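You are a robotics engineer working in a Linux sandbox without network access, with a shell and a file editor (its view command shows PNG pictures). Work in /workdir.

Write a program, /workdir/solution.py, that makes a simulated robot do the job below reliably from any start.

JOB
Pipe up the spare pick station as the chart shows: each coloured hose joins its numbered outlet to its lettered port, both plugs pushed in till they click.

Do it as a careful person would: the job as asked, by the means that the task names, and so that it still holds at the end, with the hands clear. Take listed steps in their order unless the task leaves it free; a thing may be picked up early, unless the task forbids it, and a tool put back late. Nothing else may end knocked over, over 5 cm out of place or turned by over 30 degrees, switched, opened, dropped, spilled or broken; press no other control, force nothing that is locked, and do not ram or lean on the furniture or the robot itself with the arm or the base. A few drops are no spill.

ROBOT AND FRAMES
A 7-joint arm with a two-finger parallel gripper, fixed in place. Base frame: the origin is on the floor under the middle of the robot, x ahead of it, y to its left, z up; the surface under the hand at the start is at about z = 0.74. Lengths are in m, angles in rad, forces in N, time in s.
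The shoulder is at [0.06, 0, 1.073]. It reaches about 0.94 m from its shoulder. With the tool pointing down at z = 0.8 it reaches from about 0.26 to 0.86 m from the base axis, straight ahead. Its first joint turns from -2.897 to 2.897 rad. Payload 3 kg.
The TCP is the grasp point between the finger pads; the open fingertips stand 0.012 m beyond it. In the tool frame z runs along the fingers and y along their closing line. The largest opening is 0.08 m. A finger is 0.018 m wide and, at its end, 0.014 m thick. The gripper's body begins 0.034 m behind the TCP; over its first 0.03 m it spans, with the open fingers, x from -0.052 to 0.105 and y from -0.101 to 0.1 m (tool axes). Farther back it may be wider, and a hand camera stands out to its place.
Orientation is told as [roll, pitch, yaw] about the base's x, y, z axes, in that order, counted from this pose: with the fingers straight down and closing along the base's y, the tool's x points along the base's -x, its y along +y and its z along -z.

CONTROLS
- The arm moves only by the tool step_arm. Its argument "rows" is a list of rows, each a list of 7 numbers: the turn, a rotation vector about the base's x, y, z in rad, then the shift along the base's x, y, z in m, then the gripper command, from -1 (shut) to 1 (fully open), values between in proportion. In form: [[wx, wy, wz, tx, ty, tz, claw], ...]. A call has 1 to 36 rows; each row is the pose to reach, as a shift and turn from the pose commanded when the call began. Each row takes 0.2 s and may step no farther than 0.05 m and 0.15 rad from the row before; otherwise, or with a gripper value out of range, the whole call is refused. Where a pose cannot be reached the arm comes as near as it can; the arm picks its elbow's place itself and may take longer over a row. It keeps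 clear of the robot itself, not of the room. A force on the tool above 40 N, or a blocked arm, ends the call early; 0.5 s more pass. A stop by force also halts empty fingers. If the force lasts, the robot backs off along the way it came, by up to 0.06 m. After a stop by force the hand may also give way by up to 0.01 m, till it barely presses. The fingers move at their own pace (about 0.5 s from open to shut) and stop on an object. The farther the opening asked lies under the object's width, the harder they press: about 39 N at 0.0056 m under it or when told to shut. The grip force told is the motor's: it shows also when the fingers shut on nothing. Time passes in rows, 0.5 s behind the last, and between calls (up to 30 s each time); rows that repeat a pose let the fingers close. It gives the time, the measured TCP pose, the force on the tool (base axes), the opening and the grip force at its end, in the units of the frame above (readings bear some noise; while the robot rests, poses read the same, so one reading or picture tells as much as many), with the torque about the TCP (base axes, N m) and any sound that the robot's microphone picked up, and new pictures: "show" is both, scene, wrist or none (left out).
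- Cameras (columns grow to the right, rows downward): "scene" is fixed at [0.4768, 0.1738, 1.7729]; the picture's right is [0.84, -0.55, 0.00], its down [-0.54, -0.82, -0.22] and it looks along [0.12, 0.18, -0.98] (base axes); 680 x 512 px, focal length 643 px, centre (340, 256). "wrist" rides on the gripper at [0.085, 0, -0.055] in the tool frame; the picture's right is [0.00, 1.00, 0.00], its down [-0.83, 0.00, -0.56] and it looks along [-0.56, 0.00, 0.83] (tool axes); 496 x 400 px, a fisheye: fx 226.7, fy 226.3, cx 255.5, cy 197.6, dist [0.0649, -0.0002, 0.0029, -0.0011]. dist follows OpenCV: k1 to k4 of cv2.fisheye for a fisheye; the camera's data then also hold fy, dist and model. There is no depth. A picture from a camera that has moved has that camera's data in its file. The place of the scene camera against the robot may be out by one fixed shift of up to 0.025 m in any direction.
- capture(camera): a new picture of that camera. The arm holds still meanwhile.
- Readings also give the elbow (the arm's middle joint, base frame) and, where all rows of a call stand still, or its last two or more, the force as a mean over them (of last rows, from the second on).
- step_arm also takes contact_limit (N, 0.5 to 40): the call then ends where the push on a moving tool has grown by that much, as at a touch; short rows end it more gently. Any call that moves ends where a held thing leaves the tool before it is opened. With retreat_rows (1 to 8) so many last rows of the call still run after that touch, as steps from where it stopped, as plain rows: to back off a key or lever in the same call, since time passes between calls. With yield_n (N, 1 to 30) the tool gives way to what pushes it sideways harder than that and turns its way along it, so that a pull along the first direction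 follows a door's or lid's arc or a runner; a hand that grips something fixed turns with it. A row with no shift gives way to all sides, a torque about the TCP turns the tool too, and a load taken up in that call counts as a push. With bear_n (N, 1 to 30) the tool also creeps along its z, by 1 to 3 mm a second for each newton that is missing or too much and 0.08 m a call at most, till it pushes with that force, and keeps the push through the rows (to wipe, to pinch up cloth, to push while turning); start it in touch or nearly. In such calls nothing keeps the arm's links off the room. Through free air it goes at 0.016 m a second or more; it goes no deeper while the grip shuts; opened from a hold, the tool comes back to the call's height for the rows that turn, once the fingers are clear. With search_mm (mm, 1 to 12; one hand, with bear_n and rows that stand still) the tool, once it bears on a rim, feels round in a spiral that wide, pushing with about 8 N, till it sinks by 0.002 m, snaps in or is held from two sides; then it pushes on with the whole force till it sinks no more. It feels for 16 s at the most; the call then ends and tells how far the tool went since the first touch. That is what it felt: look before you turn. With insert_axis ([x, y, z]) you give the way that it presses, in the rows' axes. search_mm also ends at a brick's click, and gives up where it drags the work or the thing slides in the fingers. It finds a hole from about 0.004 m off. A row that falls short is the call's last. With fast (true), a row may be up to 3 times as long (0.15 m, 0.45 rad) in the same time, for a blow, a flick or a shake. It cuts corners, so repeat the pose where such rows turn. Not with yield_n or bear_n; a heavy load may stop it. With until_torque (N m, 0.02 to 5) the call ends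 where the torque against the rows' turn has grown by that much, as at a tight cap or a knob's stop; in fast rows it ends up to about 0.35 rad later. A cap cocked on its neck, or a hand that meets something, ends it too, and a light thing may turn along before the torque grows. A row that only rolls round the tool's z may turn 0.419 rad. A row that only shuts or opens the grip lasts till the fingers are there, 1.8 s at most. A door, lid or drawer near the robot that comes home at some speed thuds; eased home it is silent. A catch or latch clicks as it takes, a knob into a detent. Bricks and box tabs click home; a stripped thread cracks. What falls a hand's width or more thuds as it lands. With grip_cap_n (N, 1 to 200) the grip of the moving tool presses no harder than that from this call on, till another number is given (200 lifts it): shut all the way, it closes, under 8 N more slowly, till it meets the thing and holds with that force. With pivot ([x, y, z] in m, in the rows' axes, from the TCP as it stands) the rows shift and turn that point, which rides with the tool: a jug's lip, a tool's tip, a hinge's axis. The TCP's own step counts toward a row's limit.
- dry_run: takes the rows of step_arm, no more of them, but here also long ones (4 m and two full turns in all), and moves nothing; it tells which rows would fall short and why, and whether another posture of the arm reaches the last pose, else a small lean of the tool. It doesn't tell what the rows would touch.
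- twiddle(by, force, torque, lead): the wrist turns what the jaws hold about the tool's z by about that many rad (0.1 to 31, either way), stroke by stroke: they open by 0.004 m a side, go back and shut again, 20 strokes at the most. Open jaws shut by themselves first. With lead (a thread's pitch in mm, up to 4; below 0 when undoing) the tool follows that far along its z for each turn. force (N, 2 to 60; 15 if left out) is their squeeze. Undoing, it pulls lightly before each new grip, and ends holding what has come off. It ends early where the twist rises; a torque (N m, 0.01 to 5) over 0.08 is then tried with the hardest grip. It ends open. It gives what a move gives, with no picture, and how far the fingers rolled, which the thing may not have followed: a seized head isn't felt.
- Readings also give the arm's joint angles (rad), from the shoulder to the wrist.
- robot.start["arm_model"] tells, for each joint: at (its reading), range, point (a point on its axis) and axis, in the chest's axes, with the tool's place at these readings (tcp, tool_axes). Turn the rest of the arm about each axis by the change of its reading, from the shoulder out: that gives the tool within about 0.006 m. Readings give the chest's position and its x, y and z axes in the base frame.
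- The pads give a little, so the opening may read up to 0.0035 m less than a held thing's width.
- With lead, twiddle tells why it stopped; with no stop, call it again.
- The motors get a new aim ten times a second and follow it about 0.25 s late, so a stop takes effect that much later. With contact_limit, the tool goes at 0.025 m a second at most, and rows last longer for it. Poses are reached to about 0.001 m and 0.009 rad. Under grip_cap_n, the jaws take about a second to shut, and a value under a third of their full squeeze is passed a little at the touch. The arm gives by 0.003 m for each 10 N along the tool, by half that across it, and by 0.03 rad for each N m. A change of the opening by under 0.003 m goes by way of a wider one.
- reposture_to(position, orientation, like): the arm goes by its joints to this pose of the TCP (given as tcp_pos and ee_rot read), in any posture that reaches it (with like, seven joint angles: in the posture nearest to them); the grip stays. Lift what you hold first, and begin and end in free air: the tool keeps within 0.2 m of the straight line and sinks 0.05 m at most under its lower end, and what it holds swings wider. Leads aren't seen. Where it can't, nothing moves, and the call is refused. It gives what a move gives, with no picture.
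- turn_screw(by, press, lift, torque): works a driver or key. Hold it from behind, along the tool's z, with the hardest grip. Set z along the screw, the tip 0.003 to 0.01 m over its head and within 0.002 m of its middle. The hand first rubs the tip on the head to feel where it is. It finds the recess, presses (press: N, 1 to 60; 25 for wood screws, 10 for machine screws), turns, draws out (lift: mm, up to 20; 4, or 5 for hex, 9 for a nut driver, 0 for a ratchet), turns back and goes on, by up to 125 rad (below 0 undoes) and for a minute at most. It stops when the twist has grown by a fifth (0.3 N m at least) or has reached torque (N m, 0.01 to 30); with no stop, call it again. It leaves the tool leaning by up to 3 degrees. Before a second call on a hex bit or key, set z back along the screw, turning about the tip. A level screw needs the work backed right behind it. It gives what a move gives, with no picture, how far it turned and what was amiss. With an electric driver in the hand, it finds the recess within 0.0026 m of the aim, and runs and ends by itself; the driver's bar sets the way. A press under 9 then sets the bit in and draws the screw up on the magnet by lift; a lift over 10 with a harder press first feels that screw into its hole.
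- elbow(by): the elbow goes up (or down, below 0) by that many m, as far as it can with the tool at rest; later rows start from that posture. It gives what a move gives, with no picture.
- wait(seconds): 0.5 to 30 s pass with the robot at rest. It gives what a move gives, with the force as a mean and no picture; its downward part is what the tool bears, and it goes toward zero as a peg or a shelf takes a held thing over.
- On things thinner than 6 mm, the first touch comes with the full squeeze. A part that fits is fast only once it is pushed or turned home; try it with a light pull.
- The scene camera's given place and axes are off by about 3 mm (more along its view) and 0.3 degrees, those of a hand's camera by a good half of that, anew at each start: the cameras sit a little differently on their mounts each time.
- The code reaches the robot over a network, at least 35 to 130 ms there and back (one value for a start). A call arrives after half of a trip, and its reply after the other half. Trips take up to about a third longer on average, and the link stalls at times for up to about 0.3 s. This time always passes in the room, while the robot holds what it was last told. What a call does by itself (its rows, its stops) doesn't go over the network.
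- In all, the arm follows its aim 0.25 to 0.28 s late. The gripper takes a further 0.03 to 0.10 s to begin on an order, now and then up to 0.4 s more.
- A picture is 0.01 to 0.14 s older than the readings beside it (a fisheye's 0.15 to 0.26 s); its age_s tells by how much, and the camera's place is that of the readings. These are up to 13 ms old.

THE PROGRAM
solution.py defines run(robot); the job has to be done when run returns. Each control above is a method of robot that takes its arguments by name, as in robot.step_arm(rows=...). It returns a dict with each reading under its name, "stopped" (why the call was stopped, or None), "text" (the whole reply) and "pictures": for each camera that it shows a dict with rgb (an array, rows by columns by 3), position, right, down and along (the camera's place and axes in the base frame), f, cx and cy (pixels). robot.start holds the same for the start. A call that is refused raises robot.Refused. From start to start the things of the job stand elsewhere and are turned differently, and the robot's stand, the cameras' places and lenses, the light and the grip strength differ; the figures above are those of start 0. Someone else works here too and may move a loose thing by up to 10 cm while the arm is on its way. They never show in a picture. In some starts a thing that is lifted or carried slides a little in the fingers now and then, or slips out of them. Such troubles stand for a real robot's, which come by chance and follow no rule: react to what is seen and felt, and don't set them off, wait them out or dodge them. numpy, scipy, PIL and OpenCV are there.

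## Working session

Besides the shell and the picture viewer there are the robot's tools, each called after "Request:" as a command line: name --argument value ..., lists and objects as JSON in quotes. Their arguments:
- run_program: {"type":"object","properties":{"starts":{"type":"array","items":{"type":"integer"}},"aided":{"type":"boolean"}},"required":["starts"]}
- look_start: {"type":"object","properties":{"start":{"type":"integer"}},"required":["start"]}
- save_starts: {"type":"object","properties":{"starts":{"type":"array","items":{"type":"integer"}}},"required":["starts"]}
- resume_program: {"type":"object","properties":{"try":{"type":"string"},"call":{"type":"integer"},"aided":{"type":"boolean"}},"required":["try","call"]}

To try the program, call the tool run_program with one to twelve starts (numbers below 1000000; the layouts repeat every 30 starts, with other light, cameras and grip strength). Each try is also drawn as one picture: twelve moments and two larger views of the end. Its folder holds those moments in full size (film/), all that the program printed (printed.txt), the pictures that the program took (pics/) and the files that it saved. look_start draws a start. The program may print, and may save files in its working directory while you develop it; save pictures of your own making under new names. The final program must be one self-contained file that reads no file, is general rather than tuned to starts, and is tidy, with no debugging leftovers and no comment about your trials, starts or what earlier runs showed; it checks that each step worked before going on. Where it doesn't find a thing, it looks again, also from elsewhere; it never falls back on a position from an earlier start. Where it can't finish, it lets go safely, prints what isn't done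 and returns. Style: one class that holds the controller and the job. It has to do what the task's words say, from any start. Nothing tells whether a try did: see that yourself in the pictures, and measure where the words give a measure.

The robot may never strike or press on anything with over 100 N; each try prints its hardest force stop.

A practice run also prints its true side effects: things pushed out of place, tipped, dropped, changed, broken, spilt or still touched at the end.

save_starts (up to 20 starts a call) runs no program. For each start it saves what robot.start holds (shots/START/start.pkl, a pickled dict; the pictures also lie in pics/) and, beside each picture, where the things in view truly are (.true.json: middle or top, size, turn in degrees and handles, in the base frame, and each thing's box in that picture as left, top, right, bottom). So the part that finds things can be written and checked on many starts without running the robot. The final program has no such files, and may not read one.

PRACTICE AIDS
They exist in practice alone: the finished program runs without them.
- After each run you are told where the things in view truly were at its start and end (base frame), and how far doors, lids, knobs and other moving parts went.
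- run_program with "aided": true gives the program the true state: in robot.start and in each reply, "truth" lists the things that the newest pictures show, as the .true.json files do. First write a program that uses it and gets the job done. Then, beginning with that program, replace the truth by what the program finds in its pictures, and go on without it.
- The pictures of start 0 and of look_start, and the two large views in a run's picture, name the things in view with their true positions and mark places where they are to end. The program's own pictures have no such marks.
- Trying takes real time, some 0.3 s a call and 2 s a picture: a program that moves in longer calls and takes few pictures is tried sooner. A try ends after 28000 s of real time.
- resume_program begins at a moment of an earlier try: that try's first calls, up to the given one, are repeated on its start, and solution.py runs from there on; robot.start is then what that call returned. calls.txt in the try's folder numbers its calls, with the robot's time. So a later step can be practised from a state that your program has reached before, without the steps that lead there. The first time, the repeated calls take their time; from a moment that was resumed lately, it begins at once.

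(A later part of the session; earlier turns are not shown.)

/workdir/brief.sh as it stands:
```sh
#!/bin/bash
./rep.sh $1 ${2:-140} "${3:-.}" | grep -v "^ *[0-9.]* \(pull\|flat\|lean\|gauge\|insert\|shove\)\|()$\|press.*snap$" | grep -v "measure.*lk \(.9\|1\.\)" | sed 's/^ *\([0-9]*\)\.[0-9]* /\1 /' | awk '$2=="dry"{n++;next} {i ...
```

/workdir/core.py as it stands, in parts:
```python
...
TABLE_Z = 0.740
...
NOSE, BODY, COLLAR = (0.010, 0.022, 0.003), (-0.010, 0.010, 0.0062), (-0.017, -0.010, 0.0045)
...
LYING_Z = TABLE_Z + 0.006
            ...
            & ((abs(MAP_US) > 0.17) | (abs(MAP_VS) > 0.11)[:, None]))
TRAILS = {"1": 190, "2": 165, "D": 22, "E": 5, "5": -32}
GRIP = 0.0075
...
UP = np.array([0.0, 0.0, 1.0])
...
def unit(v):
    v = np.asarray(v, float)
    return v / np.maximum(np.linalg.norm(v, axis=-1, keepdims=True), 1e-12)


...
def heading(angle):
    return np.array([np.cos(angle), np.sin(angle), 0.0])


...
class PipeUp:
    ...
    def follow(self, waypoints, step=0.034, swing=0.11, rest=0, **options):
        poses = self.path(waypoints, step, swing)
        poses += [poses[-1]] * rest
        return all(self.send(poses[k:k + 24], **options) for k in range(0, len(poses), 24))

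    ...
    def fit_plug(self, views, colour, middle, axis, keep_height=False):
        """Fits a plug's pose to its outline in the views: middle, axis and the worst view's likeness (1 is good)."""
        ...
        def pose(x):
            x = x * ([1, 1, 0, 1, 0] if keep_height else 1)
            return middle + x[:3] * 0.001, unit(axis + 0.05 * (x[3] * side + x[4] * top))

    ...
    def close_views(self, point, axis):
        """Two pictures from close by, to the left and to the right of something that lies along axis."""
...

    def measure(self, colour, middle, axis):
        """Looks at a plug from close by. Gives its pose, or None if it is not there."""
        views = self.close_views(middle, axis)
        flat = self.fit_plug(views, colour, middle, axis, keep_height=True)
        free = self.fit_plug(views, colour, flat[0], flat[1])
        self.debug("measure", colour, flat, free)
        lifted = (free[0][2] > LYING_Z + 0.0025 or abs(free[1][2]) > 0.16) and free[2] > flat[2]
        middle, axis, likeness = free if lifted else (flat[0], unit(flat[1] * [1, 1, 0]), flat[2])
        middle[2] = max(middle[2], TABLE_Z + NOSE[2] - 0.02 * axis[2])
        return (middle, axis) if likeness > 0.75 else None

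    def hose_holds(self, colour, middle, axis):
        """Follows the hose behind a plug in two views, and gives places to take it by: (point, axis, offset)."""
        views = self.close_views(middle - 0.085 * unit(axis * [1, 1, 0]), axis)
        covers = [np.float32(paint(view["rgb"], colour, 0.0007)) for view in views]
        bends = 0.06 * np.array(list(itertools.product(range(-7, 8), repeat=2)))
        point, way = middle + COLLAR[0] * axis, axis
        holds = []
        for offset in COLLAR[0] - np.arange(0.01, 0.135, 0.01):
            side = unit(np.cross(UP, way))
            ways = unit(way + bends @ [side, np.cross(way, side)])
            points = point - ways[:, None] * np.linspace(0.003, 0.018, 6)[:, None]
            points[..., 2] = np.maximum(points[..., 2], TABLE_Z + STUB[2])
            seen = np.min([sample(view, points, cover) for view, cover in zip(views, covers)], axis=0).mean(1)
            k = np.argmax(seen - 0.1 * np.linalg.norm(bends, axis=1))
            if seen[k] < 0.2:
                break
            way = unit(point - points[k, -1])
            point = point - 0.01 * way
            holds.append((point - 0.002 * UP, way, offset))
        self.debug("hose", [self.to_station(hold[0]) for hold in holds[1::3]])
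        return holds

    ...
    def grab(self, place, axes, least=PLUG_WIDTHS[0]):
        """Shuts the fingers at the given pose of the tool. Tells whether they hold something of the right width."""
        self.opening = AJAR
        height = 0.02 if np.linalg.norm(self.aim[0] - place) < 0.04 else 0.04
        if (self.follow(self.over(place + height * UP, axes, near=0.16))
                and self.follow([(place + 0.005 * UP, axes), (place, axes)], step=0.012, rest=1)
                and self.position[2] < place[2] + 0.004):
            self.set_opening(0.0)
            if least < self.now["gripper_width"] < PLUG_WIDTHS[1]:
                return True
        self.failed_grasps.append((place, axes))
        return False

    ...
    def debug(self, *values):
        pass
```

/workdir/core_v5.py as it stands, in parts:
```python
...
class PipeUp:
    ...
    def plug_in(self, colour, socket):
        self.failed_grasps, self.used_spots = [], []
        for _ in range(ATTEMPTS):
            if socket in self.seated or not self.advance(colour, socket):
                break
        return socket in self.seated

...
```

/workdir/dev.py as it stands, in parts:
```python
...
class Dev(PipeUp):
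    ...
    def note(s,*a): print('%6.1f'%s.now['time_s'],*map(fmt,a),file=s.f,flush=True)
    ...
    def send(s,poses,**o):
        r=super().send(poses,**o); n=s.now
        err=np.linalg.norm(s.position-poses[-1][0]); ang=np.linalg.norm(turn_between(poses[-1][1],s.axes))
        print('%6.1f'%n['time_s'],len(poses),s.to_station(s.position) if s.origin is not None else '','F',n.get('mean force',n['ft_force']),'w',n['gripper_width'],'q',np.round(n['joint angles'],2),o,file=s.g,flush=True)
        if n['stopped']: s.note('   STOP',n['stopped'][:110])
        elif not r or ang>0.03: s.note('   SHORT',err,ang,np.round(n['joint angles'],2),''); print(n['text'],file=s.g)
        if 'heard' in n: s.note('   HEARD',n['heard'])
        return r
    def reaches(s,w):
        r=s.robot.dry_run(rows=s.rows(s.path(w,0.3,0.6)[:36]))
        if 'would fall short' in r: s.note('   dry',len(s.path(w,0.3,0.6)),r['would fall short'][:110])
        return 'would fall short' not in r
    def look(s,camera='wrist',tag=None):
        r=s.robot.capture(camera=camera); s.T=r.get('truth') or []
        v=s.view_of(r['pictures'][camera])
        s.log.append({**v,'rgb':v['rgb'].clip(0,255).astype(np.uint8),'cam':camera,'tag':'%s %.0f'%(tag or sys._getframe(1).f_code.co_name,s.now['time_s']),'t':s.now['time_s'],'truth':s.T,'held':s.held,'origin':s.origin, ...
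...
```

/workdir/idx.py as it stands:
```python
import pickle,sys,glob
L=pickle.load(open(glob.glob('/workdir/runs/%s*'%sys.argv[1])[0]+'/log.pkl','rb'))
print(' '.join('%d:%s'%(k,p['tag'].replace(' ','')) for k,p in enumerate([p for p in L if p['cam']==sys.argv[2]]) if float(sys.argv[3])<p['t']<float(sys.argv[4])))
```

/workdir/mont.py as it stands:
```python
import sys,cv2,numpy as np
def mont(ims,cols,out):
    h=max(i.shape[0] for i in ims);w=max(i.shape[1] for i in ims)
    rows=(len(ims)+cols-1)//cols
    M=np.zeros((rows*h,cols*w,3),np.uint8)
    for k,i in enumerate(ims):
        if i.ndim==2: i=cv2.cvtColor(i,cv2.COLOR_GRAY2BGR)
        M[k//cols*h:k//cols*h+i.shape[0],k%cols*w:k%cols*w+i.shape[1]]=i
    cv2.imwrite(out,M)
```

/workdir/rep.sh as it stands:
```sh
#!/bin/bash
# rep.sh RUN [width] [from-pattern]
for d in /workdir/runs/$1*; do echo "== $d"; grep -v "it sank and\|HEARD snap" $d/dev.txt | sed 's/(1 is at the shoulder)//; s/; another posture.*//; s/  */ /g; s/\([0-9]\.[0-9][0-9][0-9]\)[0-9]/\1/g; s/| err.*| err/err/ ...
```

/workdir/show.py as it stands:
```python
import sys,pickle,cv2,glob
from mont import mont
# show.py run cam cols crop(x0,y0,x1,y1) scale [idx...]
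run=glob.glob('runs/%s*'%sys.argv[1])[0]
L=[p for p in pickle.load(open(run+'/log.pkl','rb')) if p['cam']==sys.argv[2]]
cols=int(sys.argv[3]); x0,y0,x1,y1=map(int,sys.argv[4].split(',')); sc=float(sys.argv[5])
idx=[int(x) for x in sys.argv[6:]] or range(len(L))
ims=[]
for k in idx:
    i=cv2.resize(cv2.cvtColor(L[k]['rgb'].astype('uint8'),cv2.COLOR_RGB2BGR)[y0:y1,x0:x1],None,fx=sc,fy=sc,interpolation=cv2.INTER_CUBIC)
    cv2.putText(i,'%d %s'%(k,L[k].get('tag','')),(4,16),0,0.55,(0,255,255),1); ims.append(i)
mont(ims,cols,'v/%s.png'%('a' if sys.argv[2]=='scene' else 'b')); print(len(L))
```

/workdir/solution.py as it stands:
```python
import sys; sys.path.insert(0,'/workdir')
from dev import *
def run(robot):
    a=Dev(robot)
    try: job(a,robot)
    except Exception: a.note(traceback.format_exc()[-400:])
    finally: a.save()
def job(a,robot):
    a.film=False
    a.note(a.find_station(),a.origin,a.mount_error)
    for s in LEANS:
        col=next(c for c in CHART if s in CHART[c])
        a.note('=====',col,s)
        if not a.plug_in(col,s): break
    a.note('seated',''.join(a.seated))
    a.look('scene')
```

```bash
cd /workdir; awk '$1>364 && $1<375' runs/030_start21/calls_dev.txt | cut -c1-150; grep -A2 "STOP" runs/030_start21/dev.txt | cut -c1-50; sed -n 92,100p runs/030_start21/dev.txt | cut -c1-150; python3 idx.py 030_start0 wrist 768 830;  python3 idx.py 030_start0 scene 0 830
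```

```text
 364.4 6 [-0.28   0.008  0.844] F [-0.7, -0.1, -0.6] w 0.0193 q [ 0.94  0.42  0.14  2.1  -0.17  0.88 -0.17] {}
 366.0 5 [-0.189  0.07   0.845] F [0.1, -0.4, -0.9] w 0.0193 q [ 0.83  0.51  0.08  1.94 -0.2   0.94 -0.34] {}
 368.1 3 [-0.208 -0.001  0.794] F [-0.2, 0.3, -1.0] w 0.0193 q [ 0.78  0.42  0.13  2.34 -0.18  0.43 -0.37] {}
 369.9 6 [-0.207 -0.001  0.753] F [-0.6, 0.5, 0.7] w 0.0193 q [ 0.8   0.53  0.1   2.3  -0.22  0.35 -0.34] {}
 370.8 2 [-0.207 -0.     0.753] F [0.05, 0.38, -0.02] w 0.0193 q [ 0.8   0.53  0.1   2.3  -0.22  0.35 -0.34] {}
 372.2 4 [-0.207 -0.001  0.832] F [-0.1, -0.7, 0.2] w 0.0193 q [ 0.75  0.32  0.17  2.35 -0.15  0.51 -0.39] {}
 369.9    STOP stopped in row 6: the force on the 
 378.3 plugs green 0.2400 0.0300 ()
 388.3 plugs green -0.2400 0.0300 (([-0.229  0.222
 398.6 ways ()
 403.4 hose ([-0.201 -0.009  0.742] [-0.22   0.015  0.741] [-0.236  0.04   0.74 ] [-0.243  0.069  0.74 ])
 403.4 shift [-0.29 -0.1 ] [-0.574 -0.819] 75.0000 (False 0) -0.0370 6 0.0110 0.1824
 428.6 plugs green 0.2400 0.0300 ()
 440.6 plugs green -0.2400 0.0300 (([-0.212  0.166] [0.365 0.931]) ([-0.289 -0.098] [-0.605 -0.796]))
 448.2 measure green | err [ 0.8 -0.8 -0.8] yaw -2.8 z 0.7462 pitch 0.0 lk 0.96 | err [ 1.2 -0.8  0.2] yaw -2.8 z 0.7469 pitch 8.7 lk 0.97
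 448.2 ways (0.1800 0.4400 0.4400 1.1600 0.7000 1.5600 0.9400)
 448.2 way 44.0000 0.0000 0.0104
 454.1 flat True -0.0001 [-2.21 -1.04  7.28]
85:overlook771 86:overlook781 87:overlook793 88:overlook799 89:close_views811 90:close_views813 91:overlook819 92:overlook824
0:job824
```

```bash
cd /workdir; python3 show.py 030_start0 wrist 2 0,0,496,300 1.2 85 88 89 90
```

```text
93
```

View /workdir/v/b.png

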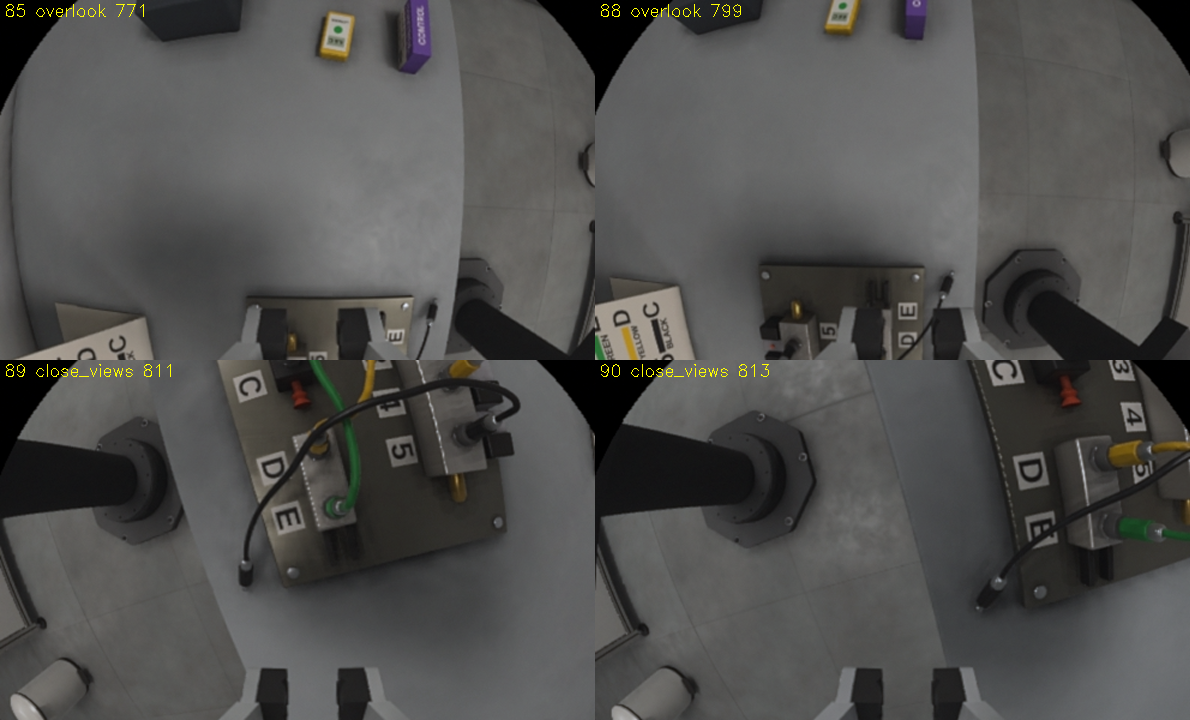

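```bash
cd /workdir; for d in runs/030*; do echo $d $(awk '/=====/{s=$4; n=0} /plugs.*\(\(/{ if(n==0 && (s=="A"||s=="B"||s=="3"||s=="4"||s=="C")) {sub(/.*\(\(/,""); sub(/\)\).*/,""); printf "%s:%s ",s,$0}; n++}' $d/dev.txt | sed 's/  */ /g; s/0\././g'); grep " way " $d/dev.txt | awk '{printf "%d/%d ",$3,$4}'; echo; done; grep -h "shift" runs/030*/dev.txt | grep -v gauge| cut -c1-120; cat t_bk4.py | head -30
```

```text
runs/030_start0 A:[-.211 .099] [-.534 .845] B:[-.269 -.032] [-.995 .098] 3:[ .251 -.03 ] [ .834 -.551] 4:[.25 .027] [ .986 -.168] C:[ .144 -.131] [-.964 .266]
44/-21 44/0 51/18 51/0 44/0 44/0 51/7 51/7 51/7 51/0 51/0 44/7 51/0 44/7 
runs/030_start12 A:[-.245 .03 ] [-.932 .362] B:[-.27 -.008] [-.979 .204] 3:[ .218 -.067] [ .505 -.863] 4:[.253 .024] [ .983 -.183] C:[.214 .027] [.803 .596]
44/0 44/0 51/0 51/20 44/-21 44/0 51/0 51/0 44/14 51/-7 
runs/030_start21 A:[-.219 .147] [-.658 .753] B:[-.281 -.033] [-.989 -.151] 3:[ .187 -.072] [ .963 -.269] 4:[.238 .028] [ .967 -.254] C:[ .192 -.131] [ .939 -.343]
44/0 44/0 51/19 51/0 44/21 44/0 51/0 51/7 44/0 51/0 
runs/030_start26 A:[-.252 .021] [-.983 .183] B:[-.281 -.043] [-.964 -.265] 3:[ .256 -.056] [ .82 -.573] 4:[.24 .041] [ .985 -.171] C:[ .204 -.07 ] [.999 .045]
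44/0 44/0 51/0 51/0 44/-21 44/0 44/0 51/0 44/-14 51/0 
 340.5 shift [ 0.275 -0.1  ] [-0. -1.] 90.0000 (False 0) 0 3 0.0180 0.1824
 427.6 shift [-0.275 -0.   ] [-0.259 -0.966] 90.0000 (False 0) 0 3 0.0090 0.1824
  56.4 shift [-0.23 -0.04] [ 0.259 -0.966] 90.0000 (False 0) 0 3 0.0337 0.1824
 423.8 shift [ 0.313 -0.104] [ 0.966 -0.259] 90.0000 (False 0) 0 3 0.0175 0.2395
 601.5 shift [ 0.282 -0.008] [ 0.961 -0.276] 90.0000 (True 0) 0 3 0.0112 0.2395
  54.9 shift [-0.26 -0.1 ] [ 0.259 -0.966] 90.0000 (False 0) 0 3 0.0023 0.1824
 366.0 shift [-0.26 -0.1 ] [ 0.259 -0.966] 90.0000 (False 0) -0.0470 3 0.0101 0.1824
 403.4 shift [-0.29 -0.1 ] [-0.574 -0.819] 75.0000 (False 0) -0.0370 6 0.0110 0.1824
 495.0 shift [ 0.313 -0.104] [ 0.966 -0.259] 90.0000 (False 0) 0.0070 3 0.0093 0.2027
 337.3 shift [-0.26 -0.  ] [-0.259 -0.966] 90.0000 (False 0) -0.0070 3 0.0089 0.1824
from core import *
import core,pickle,glob
np.set_printoptions(precision=3,suppress=True,linewidth=200)
a=PipeUp.__new__(PipeUp)
core.METAL,core.HIGH=-0.4,7.0
for run in sorted(glob.glob('runs/027_*')):
    L=[p for p in pickle.load(open(f'{run}/log.pkl','rb')) if p['cam']=='wrist' and p['tag'].startswith('survey')]
    for p in L[:2]+L[-7:]:
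        a.origin,a.frame=p['origin'],p['frame']; v={**p,'rgb':np.float32(p['rgb'])}
        T=[t for t in p['truth'] if t['name']=='black hose plug']
        o=''
        for sc,m,ax in a.spot_plugs(v,'black')[:6]:
            m,ax,lk=a.fit_plug([v],'black',m,ax,True)
            d=min([np.linalg.norm(t['centre']-m) for t in T]+[1])
            o+=' %s%.2f/%.2f'%('*' if d<0.012 else '',sc,lk)+('' if d<0.012 or lk<0.4 else str(a.to_station(m)[:2]))
        print(run[9:],p['tag'],sum(t['centre'][2]<.76 for t in T),o)
```

```bash
cd /workdir; grep -h HEARD runs/0[23]*/dev.txt | sed 's/.*HEARD//' | sort | uniq -c; python3 - <<'E'
s=open('core.py').read()
def rep(a,b,n=1):
    global s
    assert s.count(a)==1,(s.count(a),a)
    s=s.replace(a,b)
def between(a,b,new):
    global s
    i=s.index(a); j=s.index(b,i); s=s[:i]+new+s[j:]
between('''    def measure(self''','''    def hose_holds''','''    def measure(self, colour, middle, axis):
        """Looks at a plug from close by. Gives its pose, or None if it is not there."""
        return self.locate(self.close_views(middle, axis), colour, middle, axis)

    def locate(self, views, colour, middle, axis):
        """A plug's pose in two views, whether it lies flat or is held up by its hose, and whichever way it points."""
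        poses = []
        for way in (axis, -axis):
            flat = self.fit_plug(views, colour, middle, way, keep_height=True)
            free = self.fit_plug(views, colour, *flat[:2])
            free = self.fit_plug(views, colour, *free[:2]) if free[0][2] > LYING_Z + 0.004 else free
            self.debug("measure", colour, flat, free)
            lifted = (free[0][2] > LYING_Z + 0.0025 or abs(free[1][2]) > 0.16) and free[2] > flat[2]
            poses.append(free if lifted else (flat[0], unit(flat[1] * [1, 1, 0]), flat[2]))
            if colour != "black" and poses[0][2] > 0.94:
                break
        middle, axis, likeness = max(poses, key=lambda pose: pose[2])
        middle[2] = max(middle[2], TABLE_Z + NOSE[2] - 0.02 * axis[2])
        return (middle, axis) if likeness > 0.75 else None

''')
rep('"5": -32}','"5": -12}')
rep('''                and self.follow([(place + 0.005 * UP, axes), (place, axes)], step=0.012, rest=1)
''','''                and self.follow([(place + rise * UP, axes) for rise in (0.005, 0.002, 0.0007, 0)], step=0.012, rest=1)
''')
open('core.py','w').write(s)
E
cat > t_loc.py <<'E'
from core import *
import core,pickle,glob,sys
np.set_printoptions(precision=3,suppress=True,linewidth=200)
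a=PipeUp.__new__(PipeUp); out=[]
a.debug=lambda *v: out.append('%.2f/%.2f'%(v[2][2],v[3][2]))
for run in sorted(glob.glob('runs/030_*')):
    L=[p for p in pickle.load(open(f'{run}/log.pkl','rb')) if p['cam']=='wrist' and p['tag'].startswith('close')]
    for p,q in zip(L[::2],L[1::2]):
        a.origin,a.frame=p['origin'],p['frame']; V=[{**x,'rgb':np.float32(x['rgb'])} for x in (p,q)]
        c=(p['tool'][0]+q['tool'][0])/2
        T=[t for t in p['truth'] if t['name'].endswith('plug') and t['centre'][2]<.78]
        t=min(T,key=lambda t:np.linalg.norm((t['centre']-c)[:2])); col=t['name'].split()[0]
        if np.linalg.norm((t['centre']-c)[:2])>.04 or (col!='black' and len(sys.argv)<2): continue
        ax=unit(p['tool'][1][:,0]*[1,1,0]); ax=heading(np.radians(t['yaw']+90)); ax*=np.sign(ax@p['tool'][1][:,0])
        m=np.r_[t['centre'][:2],LYING_Z]
        out.clear(); r=a.locate(V,col,m,ax)
        print(run[9:],col,out,None if r is None else ((r[0]+.0025*r[1]-t['centre'])*1000).round(1),None if r is None else (r[1]@a.frame).round(2))
E
python3 t_loc.py
```

```text
      7  pop
    148  snap
start0 black ['1.04/1.06', '0.76/0.79'] [-1.5 -0.9  0. ] [-0.52 -0.86  0.  ]
start0 black ['0.27/0.80', '0.05/1.06'] [-0.2 -0.1  0.3] [ 0.73 -0.39 -0.56]
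start12 black ['1.06/1.06', '0.81/0.82'] [-0.8 -0.5  0. ] [-0.17 -0.99  0.  ]
start12 black ['0.90/0.93', '0.71/0.72'] [1.4 0.2 0. ] [0.8 0.6 0. ]
start12 black ['0.84/0.85', '0.68/0.69'] [ 0.8 -0.3  0. ] [0.99 0.1  0.  ]
start21 black ['0.97/0.98', '0.74/0.75'] [-0.8 -1.4  0. ] [ 0.09 -1.    0.  ]
start21 black ['0.32/0.98', '0.46/0.73'] [-0.1 -0.8  0.1] [ 0.71 -0.53 -0.46]
start26 black ['1.05/1.08', '0.79/0.79'] [-1.2 -0.7  0. ] [-0.52 -0.85  0.  ]
start26 black ['0.48/0.97', '0.54/0.75'] [ 0.7 -0.2  0.2] [ 0.91 -0.08 -0.41]
```

```bash
cd /workdir; grep -c "HEARD pop" runs/0[23]*/dev.txt | grep -v ":0"
python3 - <<'E'
s=open('/workdir/dev.py').read()
s=s.replace("        if 'heard' in n: s.note('   HEARD',n['heard'])\n","        if 'heard' in n: s.note('   HEARD',n['heard'])\n        s.extra(n)\n")
s=s.replace("    def reaches(s,w):","    def extra(s,n):\n        new=set(n)-s.keys\n        if new: s.keys|=new; s.note('   KEY',[(k,str(n[k])[:60]) for k in new if k not in ('heard','joints allow a turn about the tool\\'s z of')])\n    def reaches(s,w):")
open('/workdir/dev.py','w').write(s)
s=open('/workdir/solution.py').read()
s=s.replace("        if not a.plug_in(col,s): break\n","        if not a.plug_in(col,s): a.look('scene'); break\n")
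open('/workdir/solution.py','w').write(s)
E
```

```text
runs/020_start21/dev.txt:1
runs/026_start0/dev.txt:2
runs/027_start0/dev.txt:1
runs/027_start3/dev.txt:1
runs/027_start8/dev.txt:2
```

Request:
run_program --starts '[31,32,34,35,36,37,39,40,41,43,44,45]' --aided true

```text
start 31: the program ran to its end; ended at 892 s after 579 calls; force stops 0; side effects: none; picture: runs/031_start31/film.png
truly, at the start (base frame, m): blue air hose middle [0.407, 0.547, 0.743]; blue hose plug middle [0.504, 0.65, 0.746], turned -42.0 degrees; blue hose plug middle [0.316, 0.439, 0.746], turned -42.0 degrees; red air hose middle [0.774, 0.149, 0.743]; red hose plug middle [0.89, 0.23, 0.746], turned -57.0 degrees; red hose plug middle [0.653, 0.077, 0.746], turned -57.0 degrees; green air hose middle [0.38, 0.666, 0.743]; green hose plug middle [0.482, 0.764, 0.746], turned -45.0 degrees; green hose plug middle [0.284, 0.562, 0.746], turned -45.0 degrees; yellow air hose middle [0.698, 0.224, 0.743]; yellow hose plug middle [0.796, 0.326, 0.746], turned -46.0 degrees; yellow hose plug middle [0.594, 0.128, 0.746], turned -46.0 degrees; black air hose middle [0.435, 0.617, 0.743]; black hose plug middle [0.535, 0.718, 0.746], turned -43.0 degrees; black hose plug middle [0.343, 0.51, 0.746], turned -43.0 degrees
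truly, at the end (base frame, m): blue air hose middle [0.466, 0.434, 0.855]; blue hose plug middle [0.458, 0.38, 0.806], turned -113.0 degrees; blue hose plug middle [0.525, 0.455, 0.808], turned 112.0 degrees; red air hose middle [0.488, 0.411, 0.873]; red hose plug middle [0.419, 0.42, 0.806], turned -154.0 degrees; red hose plug middle [0.553, 0.426, 0.809], turned 156.0 degrees; green air hose middle [0.56, 0.33, 0.844]; green hose plug middle [0.582, 0.398, 0.808], turned 22.0 degrees; green hose plug middle [0.59, 0.25, 0.802], turned 8.0 degrees; yellow air hose middle [0.576, 0.34, 0.821]; yellow hose plug middle [0.61, 0.37, 0.808], turned -42.0 degrees; yellow hose plug middle [0.561, 0.279, 0.803], turned -7.0 degrees; black air hose middle [0.602, 0.301, 0.795]; black hose plug middle [0.638, 0.342, 0.808], turned -84.0 degrees; black hose plug middle [0.652, 0.206, 0.747], turned 18.0 degrees; piping chart middle [0.786, 0.594, 0.873], turned -43.0 degrees

start 32: the program ran to its end; ended at 722 s after 475 calls; force stops 0; side effects: none; picture: runs/031_start32/film.png
truly, at the start (base frame, m): blue air hose middle [0.305, 0.445, 0.743]; blue hose plug middle [0.412, 0.538, 0.746], turned -47.0 degrees; blue hose plug middle [0.205, 0.345, 0.746], turned -47.0 degrees; red air hose middle [0.746, 0.161, 0.743]; red hose plug middle [0.811, 0.287, 0.746], turned -29.0 degrees; red hose plug middle [0.672, 0.04, 0.746], turned -29.0 degrees; green air hose middle [0.233, 0.512, 0.743]; green hose plug middle [0.343, 0.602, 0.746], turned -49.0 degrees; green hose plug middle [0.129, 0.416, 0.746], turned -49.0 degrees; yellow air hose middle [0.605, 0.145, 0.743]; yellow hose plug middle [0.698, 0.252, 0.746], turned -43.0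 degrees; yellow hose plug middle [0.506, 0.044, 0.746], turned -43.0 degrees; black air hose middle [0.283, 0.489, 0.743]; black hose plug middle [0.38, 0.592, 0.746], turned -41.0 degrees; black hose plug middle [0.193, 0.38, 0.746], turned -41.0 degrees
truly, at the end (base frame, m): blue air hose middle [0.358, 0.337, 0.843]; blue hose plug middle [0.352, 0.275, 0.807], turned -140.0 degrees; blue hose plug middle [0.419, 0.349, 0.808], turned 112.0 degrees; red air hose middle [0.37, 0.348, 0.843]; red hose plug middle [0.313, 0.313, 0.806], turned -152.0 degrees; red hose plug middle [0.447, 0.32, 0.808], turned 113.0 degrees; green air hose middle [0.45, 0.219, 0.845]; green hose plug middle [0.476, 0.292, 0.809], turned 21.0 degrees; green hose plug middle [0.483, 0.144, 0.802], turned 7.0 degrees; yellow air hose middle [0.489, 0.233, 0.875]; yellow hose plug middle [0.505, 0.264, 0.809], turned -23.0 degrees; yellow hose plug middle [0.455, 0.172, 0.803], turned -7.0 degrees; black air hose middle [0.466, 0.23, 0.874]; black hose plug middle [0.405, 0.222, 0.8], turned 88.0 degrees; black hose plug middle [0.532, 0.235, 0.808], turned 112.0 degrees

start 34: the program ran to its end; ended at 722 s after 449 calls; force stops 0; side effects: none; picture: runs/031_start34/film.png
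truly, at the start (base frame, m): blue air hose middle [0.343, 0.573, 0.743]; blue hose plug middle [0.454, 0.661, 0.746], turned -50.0 degrees; blue hose plug middle [0.239, 0.477, 0.746], turned -49.0 degrees; red air hose middle [0.716, 0.142, 0.743]; red hose plug middle [0.825, 0.232, 0.746], turned -53.0 degrees; red hose plug middle [0.6, 0.06, 0.746], turned -53.0 degrees; green air hose middle [0.228, 0.602, 0.743]; green hose plug middle [0.333, 0.698, 0.746], turned -46.0 degrees; green hose plug middle [0.13, 0.5, 0.746], turned -46.0 degrees; yellow air hose middle [0.635, 0.19, 0.743]; yellow hose plug middle [0.738, 0.287, 0.746], turned -49.0 degrees; yellow hose plug middle [0.526, 0.1, 0.746], turned -49.0 degrees; black air hose middle [0.291, 0.492, 0.743]; black hose plug middle [0.401, 0.58, 0.746], turned -53.0 degrees; black hose plug middle [0.198, 0.387, 0.746], turned -40.0 degrees; control box middle [0.718, -0.081, 0.765], turned -48.0 degrees
truly, at the end (base frame, m): blue air hose middle [0.374, 0.382, 0.881]; blue hose plug middle [0.352, 0.345, 0.807], turned -137.0 degrees; blue hose plug middle [0.419, 0.419, 0.808], turned 112.0 degrees; red air hose middle [0.355, 0.376, 0.829]; red hose plug middle [0.313, 0.384, 0.806], turned -107.0 degrees; red hose plug middle [0.447, 0.391, 0.808], turned 113.0 degrees; green air hose middle [0.452, 0.287, 0.834]; green hose plug middle [0.475, 0.363, 0.808], turned 74.0 degrees; green hose plug middle [0.483, 0.214, 0.802], turned 8.0 degrees; yellow air hose middle [0.472, 0.306, 0.875]; yellow hose plug middle [0.504, 0.335, 0.808], turned -64.0 degrees; yellow hose plug middle [0.455, 0.243, 0.802], turned -7.0 degrees; black air hose middle [0.467, 0.326, 0.864]; black hose plug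 middle [0.405, 0.292, 0.801], turned 112.0 degrees; black hose plug middle [0.532, 0.306, 0.808], turned 111.0 degrees

start 35: the program ran to its end; ended at 740 s after 457 calls; force stops 0; side effects: none; picture: runs/031_start35/film.png
truly, at the start (base frame, m): blue air hose middle [0.345, 0.383, 0.743]; blue hose plug middle [0.463, 0.462, 0.746], turned -54.0 degrees; blue hose plug middle [0.233, 0.297, 0.746], turned -54.0 degrees; red air hose middle [0.648, 0.07, 0.743]; red hose plug middle [0.691, 0.204, 0.746], turned -23.0 degrees; red hose plug middle [0.597, -0.062, 0.746], turned -21.0 degrees; green air hose middle [0.263, 0.497, 0.743]; green hose plug middle [0.364, 0.597, 0.746], turned -43.0 degrees; green hose plug middle [0.169, 0.391, 0.746], turned -43.0 degrees; yellow air hose middle [0.676, 0.046, 0.744]; yellow hose plug middle [0.783, 0.132, 0.746], turned -41.0 degrees; yellow hose plug middle [0.544, 0.008, 0.746], turned -81.0 degrees; black air hose middle [0.254, 0.413, 0.743]; black hose plug middle [0.374, 0.488, 0.746], turned -56.0 degrees; black hose plug middle [0.14, 0.33, 0.746], turned -56.0 degrees; piping chart middle [0.676, 0.468, 0.873], turned -39.0 degrees
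truly, at the end (base frame, m): blue air hose middle [0.356, 0.26, 0.856]; blue hose plug middle [0.352, 0.203, 0.806], turned -117.0 degrees; blue hose plug middle [0.419, 0.278, 0.809], turned 110.0 degrees; red air hose middle [0.376, 0.263, 0.874]; red hose plug middle [0.313, 0.243, 0.806], turned -155.0 degrees; red hose plug middle [0.447, 0.25, 0.809], turned 112.0 degrees; green air hose middle [0.455, 0.15, 0.829]; green hose plug middle [0.477, 0.222, 0.809], turned 23.0 degrees; green hose plug middle [0.483, 0.073, 0.802], turned 8.0 degrees; yellow air hose middle [0.469, 0.163, 0.841]; yellow hose plug middle [0.505, 0.193, 0.809], turned 66.0 degrees; yellow hose plug middle [0.455, 0.101, 0.803], turned -96.0 degrees; black air hose middle [0.461, 0.188, 0.849]; black hose plug middle [0.405, 0.151, 0.8], turned 124.0 degrees; black hose plug middle [0.532, 0.165, 0.808], turned 112.0 degrees

start 36: the program ran to its end; ended at 627 s after 404 calls; force stops 0; side effects: none; picture: runs/031_start36/film.png
truly, at the start (base frame, m): blue air hose middle [0.39, 0.462, 0.743]; blue hose plug middle [0.492, 0.561, 0.746], turned -44.0 degrees; blue hose plug middle [0.296, 0.357, 0.746], turned -44.0 degrees; red air hose middle [0.762, 0.033, 0.743]; red hose plug middle [0.862, 0.133, 0.746], turned -47.0 degrees; red hose plug middle [0.655, -0.06, 0.746], turned -47.0 degrees; green air hose middle [0.335, 0.564, 0.743]; green hose plug middle [0.439, 0.661, 0.746], turned -45.0 degrees; green hose plug middle [0.239, 0.461, 0.746], turned -45.0 degrees; yellow air hose middle [0.725, 0.162, 0.743]; yellow hose plug middle [0.803, 0.28, 0.746], turned -36.0 degrees; yellow hose plug middle [0.638, 0.05, 0.746], turned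 -36.0 degrees; black air hose middle [0.335, 0.488, 0.743]; black hose plug middle [0.446, 0.576, 0.746], turned -50.0 degrees; black hose plug middle [0.23, 0.394, 0.746], turned -50.0 degrees; control box middle [0.788, -0.152, 0.765], turned -48.0 degrees
truly, at the end (base frame, m): blue air hose middle [0.429, 0.33, 0.858]; blue hose plug middle [0.423, 0.274, 0.806], turned -114.0 degrees; blue hose plug middle [0.49, 0.349, 0.808], turned 111.0 degrees; red air hose middle [0.449, 0.332, 0.875]; red hose plug middle [0.384, 0.313, 0.806], turned -154.0 degrees; red hose plug middle [0.518, 0.32, 0.809], turned 112.0 degrees; green air hose middle [0.521, 0.22, 0.846]; green hose plug middle [0.546, 0.292, 0.808], turned 22.0 degrees; green hose plug middle [0.554, 0.144, 0.802], turned 8.0 degrees; yellow air hose middle [0.53, 0.23, 0.809]; yellow hose plug middle [0.574, 0.264, 0.809], turned -113.0 degrees; yellow hose plug middle [0.525, 0.172, 0.802], turned -10.0 degrees; black air hose middle [0.536, 0.206, 0.867]; black hose plug middle [0.476, 0.221, 0.8], turned 118.0 degrees; black hose plug middle [0.603, 0.235, 0.808], turned 112.0 degrees

start 37: the program ran to its end; ended at 805 s after 470 calls; force stops 0; side effects: none; picture: runs/031_start37/film.png
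truly, at the start (base frame, m): blue air hose middle [0.386, 0.371, 0.743]; blue hose plug middle [0.479, 0.477, 0.746], turned -39.0 degrees; blue hose plug middle [0.3, 0.259, 0.746], turned -39.0 degrees; red air hose middle [0.764, -0.021, 0.743]; red hose plug middle [0.834, 0.102, 0.746], turned -32.0 degrees; red hose plug middle [0.685, -0.138, 0.746], turned -32.0 degrees; green air hose middle [0.382, 0.493, 0.743]; green hose plug middle [0.504, 0.564, 0.746], turned -58.0 degrees; green hose plug middle [0.264, 0.415, 0.746], turned -58.0 degrees; yellow air hose middle [0.679, 0.089, 0.743]; yellow hose plug middle [0.76, 0.205, 0.746], turned -37.0 degrees; yellow hose plug middle [0.589, -0.021, 0.746], turned -37.0 degrees; black air hose middle [0.322, 0.438, 0.743]; black hose plug middle [0.445, 0.509, 0.746], turned -58.0 degrees; black hose plug middle [0.205, 0.359, 0.746], turned -58.0 degrees
truly, at the end (base frame, m): blue air hose middle [0.427, 0.259, 0.86]; blue hose plug middle [0.423, 0.204, 0.807], turned -113.0 degrees; blue hose plug middle [0.49, 0.278, 0.808], turned 112.0 degrees; red air hose middle [0.445, 0.258, 0.876]; red hose plug middle [0.518, 0.25, 0.808], turned -67.0 degrees; red hose plug middle [0.384, 0.243, 0.806], turned 27.0 degrees; green air hose middle [0.526, 0.153, 0.851]; green hose plug middle [0.546, 0.222, 0.809], turned 21.0 degrees; green hose plug middle [0.554, 0.073, 0.802], turned 7.0 degrees; yellow air hose middle [0.546, 0.171, 0.867]; yellow hose plug middle [0.525, 0.101, 0.803], turned -7.0 degrees; black air hose middle [0.531, 0.104, 0.83]; black hose plug middle [0.472, 0.012, 0.754], turned 170.0 degrees; piping chart middle [0.812, 0.389, 0.873], turned -37.0 degrees

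start 39: the program ran to its end; ended at 685 s after 412 calls; force stops 0; side effects: none; picture: runs/031_start39/film.png
truly, at the start (base frame, m): blue air hose middle [0.298, 0.363, 0.743]; blue hose plug middle [0.405, 0.456, 0.746], turned -47.0 degrees; blue hose plug middle [0.197, 0.264, 0.746], turned -47.0 degrees; red air hose middle [0.703, 0.017, 0.743]; red hose plug middle [0.77, 0.142, 0.746], turned -30.0 degrees; red hose plug middle [0.628, -0.103, 0.746], turned -30.0 degrees; green air hose middle [0.233, 0.441, 0.743]; green hose plug middle [0.329, 0.545, 0.746], turned -41.0 degrees; green hose plug middle [0.144, 0.331, 0.746], turned -41.0 degrees; yellow air hose middle [0.651, 0.102, 0.743]; yellow hose plug middle [0.755, 0.198, 0.746], turned -49.0 degrees; yellow hose plug middle [0.54, 0.013, 0.746], turned -49.0 degrees; black air hose middle [0.309, 0.475, 0.743]; black hose plug middle [0.415, 0.569, 0.746], turned -46.0 degrees; black hose plug middle [0.209, 0.374, 0.746], turned -47.0 degrees; piping chart middle [0.668, 0.469, 0.873], turned -56.0 degrees
truly, at the end (base frame, m): blue air hose middle [0.357, 0.258, 0.857]; blue hose plug middle [0.352, 0.204, 0.806], turned -116.0 degrees; blue hose plug middle [0.419, 0.278, 0.808], turned 113.0 degrees; red air hose middle [0.378, 0.262, 0.874]; red hose plug middle [0.313, 0.243, 0.806], turned -153.0 degrees; red hose plug middle [0.448, 0.25, 0.808], turned 113.0 degrees; green air hose middle [0.447, 0.147, 0.832]; green hose plug middle [0.475, 0.221, 0.808], turned 22.0 degrees; green hose plug middle [0.482, 0.073, 0.803], turned 7.0 degrees; yellow air hose middle [0.487, 0.156, 0.878]; yellow hose plug middle [0.504, 0.193, 0.808], turned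 -21.0 degrees; yellow hose plug middle [0.455, 0.102, 0.802], turned -8.0 degrees; black air hose middle [0.473, 0.132, 0.844]; black hose plug middle [0.406, 0.151, 0.8], turned 131.0 degrees; black hose plug middle [0.532, 0.165, 0.809], turned 112.0 degrees

start 40: the program ran to its end; ended at 638 s after 373 calls; force stops 0; side effects: none; picture: runs/031_start40/film.png
truly, at the start (base frame, m): blue air hose middle [0.279, 0.476, 0.743]; blue hose plug middle [0.391, 0.563, 0.746], turned -50.0 degrees; blue hose plug middle [0.174, 0.381, 0.746], turned -50.0 degrees; red air hose middle [0.655, 0.12, 0.743]; red hose plug middle [0.773, 0.198, 0.746], turned -58.0 degrees; red hose plug middle [0.531, 0.05, 0.746], turned -58.0 degrees; green air hose middle [0.221, 0.566, 0.743]; green hose plug middle [0.314, 0.673, 0.746], turned -39.0 degrees; green hose plug middle [0.136, 0.453, 0.746], turned -39.0 degrees; yellow air hose middle [0.672, 0.232, 0.743]; yellow hose plug middle [0.769, 0.335, 0.746], turned -45.0 degrees; yellow hose plug middle [0.568, 0.136, 0.746], turned -45.0 degrees; black air hose middle [0.236, 0.514, 0.743]; black hose plug middle [0.336, 0.615, 0.746], turned -43.0 degrees; black hose plug middle [0.143, 0.408, 0.746], turned -43.0 degrees
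truly, at the end (base frame, m): blue air hose middle [0.322, 0.368, 0.857]; blue hose plug middle [0.317, 0.31, 0.806], turned -114.0 degrees; blue hose plug middle [0.383, 0.384, 0.808], turned 113.0 degrees; red air hose middle [0.342, 0.374, 0.872]; red hose plug middle [0.278, 0.349, 0.806], turned -148.0 degrees; red hose plug middle [0.412, 0.356, 0.809], turned 112.0 degrees; green air hose middle [0.416, 0.257, 0.847]; green hose plug middle [0.44, 0.328, 0.808], turned 22.0 degrees; green hose plug middle [0.448, 0.179, 0.803], turned 6.0 degrees; yellow air hose middle [0.45, 0.265, 0.877]; yellow hose plug middle [0.468, 0.299, 0.809], turned -23.0 degrees; yellow hose plug middle [0.419, 0.208, 0.802], turned -10.0 degrees; black air hose middle [0.437, 0.239, 0.844]; black hose plug middle [0.37, 0.257, 0.8], turned 122.0 degrees; black hose plug middle [0.496, 0.271, 0.808], turned 113.0 degrees

start 41: the program ran to its end; ended at 735 s after 490 calls; force stops 0; side effects: none; picture: runs/031_start41/film.png
truly, at the start (base frame, m): blue air hose middle [0.384, 0.383, 0.743]; blue hose plug middle [0.506, 0.455, 0.746], turned -60.0 degrees; blue hose plug middle [0.269, 0.301, 0.746], turned -57.0 degrees; red air hose middle [0.762, 0.052, 0.743]; red hose plug middle [0.844, 0.168, 0.746], turned -37.0 degrees; red hose plug middle [0.673, -0.058, 0.746], turned -37.0 degrees; green air hose middle [0.307, 0.512, 0.743]; green hose plug middle [0.408, 0.611, 0.746], turned -43.0 degrees; green hose plug middle [0.213, 0.406, 0.746], turned -44.0 degrees; yellow air hose middle [0.641, 0.079, 0.743]; yellow hose plug middle [0.701, 0.207, 0.746], turned -27.0 degrees; yellow hose plug middle [0.573, -0.045, 0.746],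 turned -27.0 degrees; black air hose middle [0.348, 0.502, 0.743]; black hose plug middle [0.449, 0.602, 0.746], turned -43.0 degrees; black hose plug middle [0.255, 0.396, 0.746], turned -43.0 degrees; folded teal t-shirt middle [0.079, 0.712, 0.788], turned -45.0 degrees
truly, at the end (base frame, m): blue air hose middle [0.405, 0.276, 0.878]; blue hose plug middle [0.387, 0.238, 0.806], turned -127.0 degrees; blue hose plug middle [0.454, 0.313, 0.808], turned 112.0 degrees; red air hose middle [0.413, 0.288, 0.877]; red hose plug middle [0.349, 0.278, 0.806], turned -108.0 degrees; red hose plug middle [0.483, 0.285, 0.808], turned 111.0 degrees; green air hose middle [0.488, 0.187, 0.85]; green hose plug middle [0.511, 0.257, 0.808], turned 24.0 degrees; green hose plug middle [0.518, 0.108, 0.802], turned 9.0 degrees; yellow air hose middle [0.512, 0.204, 0.871]; yellow hose plug middle [0.54, 0.229, 0.808], turned -67.0 degrees; yellow hose plug middle [0.49, 0.136, 0.802], turned -8.0 degrees; black air hose middle [0.497, 0.202, 0.873]; black hose plug middle [0.44, 0.186, 0.8], turned 128.0 degrees; black hose plug middle [0.568, 0.2, 0.809], turned 113.0 degrees

start 43: the program ran to its end; ended at 789 s after 532 calls; force stops 0; side effects: none; picture: runs/031_start43/film.png
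truly, at the start (base frame, m): blue air hose middle [0.46, 0.516, 0.743]; blue hose plug middle [0.564, 0.612, 0.746], turned -45.0 degrees; blue hose plug middle [0.363, 0.413, 0.746], turned -45.0 degrees; red air hose middle [0.81, 0.118, 0.743]; red hose plug middle [0.879, 0.242, 0.746], turned -31.0 degrees; red hose plug middle [0.733, 0.0, 0.746], turned -31.0 degrees; green air hose middle [0.347, 0.538, 0.744]; green hose plug middle [0.454, 0.631, 0.746], turned -46.0 degrees; green hose plug middle [0.247, 0.439, 0.746], turned -47.0 degrees; yellow air hose middle [0.731, 0.15, 0.743]; yellow hose plug middle [0.791, 0.278, 0.746], turned -27.0 degrees; yellow hose plug middle [0.662, 0.026, 0.746], turned -27.0 degrees; black air hose middle [0.403, 0.576, 0.743]; black hose plug middle [0.481, 0.694, 0.746], turned -31.0 degrees; black hose plug middle [0.334, 0.452, 0.746], turned -32.0 degrees
truly, at the end (base frame, m): blue air hose middle [0.471, 0.364, 0.829]; blue hose plug middle [0.458, 0.31, 0.806], turned -114.0 degrees; blue hose plug middle [0.525, 0.384, 0.808], turned 113.0 degrees; red air hose middle [0.484, 0.335, 0.854]; red hose plug middle [0.419, 0.349, 0.806], turned -155.0 degrees; red hose plug middle [0.553, 0.356, 0.808], turned 112.0 degrees; green air hose middle [0.558, 0.256, 0.849]; green hose plug middle [0.581, 0.328, 0.808], turned 23.0 degrees; green hose plug middle [0.589, 0.179, 0.802], turned 9.0 degrees; yellow air hose middle [0.573, 0.279, 0.855]; yellow hose plug middle [0.61, 0.299, 0.808], turned -72.0 degrees; yellow hose plug middle [0.561, 0.207, 0.803], turned -8.0 degrees; black air hose middle [0.574, 0.284, 0.869]; black hose plug middle [0.511, 0.257, 0.801], turned 82.0 degrees; black hose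 plug middle [0.638, 0.271, 0.808], turned 112.0 degrees

start 44: the program ran to its end; ended at 685 s after 407 calls; force stops 0; side effects: none; picture: runs/031_start44/film.png
truly, at the start (base frame, m): blue air hose middle [0.385, 0.509, 0.743]; blue hose plug middle [0.487, 0.607, 0.746], turned -44.0 degrees; blue hose plug middle [0.289, 0.404, 0.746], turned -44.0 degrees; red air hose middle [0.745, 0.133, 0.743]; red hose plug middle [0.863, 0.211, 0.746], turned -59.0 degrees; red hose plug middle [0.622, 0.064, 0.746], turned -59.0 degrees; green air hose middle [0.345, 0.65, 0.743]; green hose plug middle [0.447, 0.748, 0.746], turned -44.0 degrees; green hose plug middle [0.25, 0.545, 0.746], turned -44.0 degrees; yellow air hose middle [0.687, 0.217, 0.743]; yellow hose plug middle [0.774, 0.328, 0.746], turned -40.0 degrees; yellow hose plug middle [0.593, 0.111, 0.746], turned -40.0 degrees; black air hose middle [0.347, 0.555, 0.743]; black hose plug middle [0.432, 0.669, 0.746], turned -35.0 degrees; black hose plug middle [0.27, 0.436, 0.746], turned -35.0 degrees
truly, at the end (base frame, m): blue air hose middle [0.427, 0.406, 0.852]; blue hose plug middle [0.423, 0.346, 0.806], turned -126.0 degrees; blue hose plug middle [0.489, 0.419, 0.809], turned 113.0 degrees; red air hose middle [0.444, 0.422, 0.859]; red hose plug middle [0.384, 0.385, 0.807], turned -144.0 degrees; red hose plug middle [0.518, 0.391, 0.808], turned 112.0 degrees; green air hose middle [0.522, 0.292, 0.849]; green hose plug middle [0.546, 0.363, 0.808], turned 23.0 degrees; green hose plug middle [0.554, 0.215, 0.802], turned 8.0 degrees; yellow air hose middle [0.551, 0.306, 0.876]; yellow hose plug middle [0.574, 0.335, 0.808], turned -64.0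 degrees; yellow hose plug middle [0.526, 0.243, 0.803], turned -6.0 degrees; black air hose middle [0.534, 0.287, 0.873]; black hose plug middle [0.476, 0.293, 0.8], turned 140.0 degrees; black hose plug middle [0.603, 0.306, 0.808], turned 111.0 degrees

start 45: the program ran to its end; ended at 724 s after 460 calls; force stops 0; side effects: none; picture: runs/031_start45/film.png
truly, at the start (base frame, m): blue air hose middle [0.436, 0.503, 0.743]; blue hose plug middle [0.538, 0.601, 0.746], turned -44.0 degrees; blue hose plug middle [0.34, 0.398, 0.746], turned -44.0 degrees; red air hose middle [0.803, 0.12, 0.743]; red hose plug middle [0.902, 0.221, 0.746], turned -47.0 degrees; red hose plug middle [0.696, 0.027, 0.746], turned -47.0 degrees; green air hose middle [0.359, 0.582, 0.743]; green hose plug middle [0.467, 0.675, 0.746], turned -47.0 degrees; green hose plug middle [0.258, 0.483, 0.746], turned -48.0 degrees; yellow air hose middle [0.706, 0.151, 0.743]; yellow hose plug middle [0.789, 0.266, 0.746], turned -38.0 degrees; yellow hose plug middle [0.615, 0.043, 0.746], turned -38.0 degrees; black air hose middle [0.354, 0.51, 0.743]; black hose plug middle [0.466, 0.595, 0.746], turned -51.0 degrees; black hose plug middle [0.247, 0.417, 0.746], turned -51.0 degrees
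truly, at the end (base frame, m): blue air hose middle [0.462, 0.364, 0.858]; blue hose plug middle [0.458, 0.309, 0.806], turned -113.0 degrees; blue hose plug middle [0.525, 0.384, 0.808], turned 112.0 degrees; red air hose middle [0.484, 0.361, 0.877]; red hose plug middle [0.419, 0.348, 0.807], turned -152.0 degrees; red hose plug middle [0.553, 0.356, 0.808], turned 112.0 degrees; green air hose middle [0.554, 0.253, 0.83]; green hose plug middle [0.581, 0.327, 0.808], turned 23.0 degrees; green hose plug middle [0.588, 0.179, 0.802], turned 8.0 degrees; yellow air hose middle [0.581, 0.275, 0.872]; yellow hose plug middle [0.61, 0.299, 0.808], turned -73.0 degrees; yellow hose plug middle [0.561, 0.207, 0.802], turned -6.0 degrees; black air hose middle [0.566, 0.273, 0.873]; black hose plug middle [0.511, 0.257, 0.8], turned 126.0 degrees; black hose plug middle [0.638, 0.271, 0.808], turned 111.0 degrees
```

```bash
cd /workdir; cp core.py core_v6.py
for s in 31 37; do ./brief.sh 031_start$s 150 "black 5" 42; done
```

```text
== /workdir/runs/031_start31
695 ===== black 5
712 plugs black -.240 .030 (([-.258 .231] [-.517 .856]))
718 SHORT .107 .333 [ 1.38 1.32 -1.32 .84 1.36 1.48 2.07] 
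732 measure black err [ 3. -.3 -1.5] yaw -.0 z .744 pitch -6.1 lk .74
732 shift [-.275 -. ] [-.574 -.819] 60.000 (True -.250) -.007 6 .001 .182
784 plugs black -.240 .030 (([-.278 -.001] [-.724 -.69 ]))
791 measure black err [ 1. -.8 .9] yaw -6.3 z .749 pitch -7.8 lk .75
791 ways (0.000 .260 .260 .520 .520 .760 .760)
791 way 44.000 .000 .023
(dry x17) 817 press 3/0.7[ 1 -2 7]
820 press 3/0.8[0 1 6]
836 SHORT .022 .007 [ .32 1.39 .19 .46 .28 1.9 -2.45] 
838 ===== black C
862 plugs black .100 .130 (([ .185 -.036] [.989 .145]))
870 measure black err [ .9 -.6 -1.2] yaw 25.8 z .746 pitch -15.0 lk .72
870 measure black err [ 3.7 .9 -1. ] yaw 26.6 z .745 pitch 15.5 lk .58
890 seated 12ABDE345
== /workdir/runs/031_start37
638 ===== black 5
653 plugs black -.240 .030 (([-.338 -.095] [-.242 -.97 ]) ([-.272 .176] [.166 .986]))
664 measure black err [ 2.8 -.8 -.5] yaw 2.2 z .745 pitch -1.7 lk .78
664 shift [-.305 -.1 ] [-.574 -.819] 90.000 (False 0) 0 3 .009 .182
702 plugs black -.240 .030 (([-.304 -.1 ] [-.514 -.858]) ([-.271 .171] [-.226 .974]))
710 measure black err [ 3.1 .3 -.8] yaw 4.5 z .745 pitch -.6 lk .82
710 ways (0.180 .440 .440 .700 1.270 .940)
710 way 44.000 .000 .010
(dry x2) 751 ===== black C
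803 seated 12ABDE345
```

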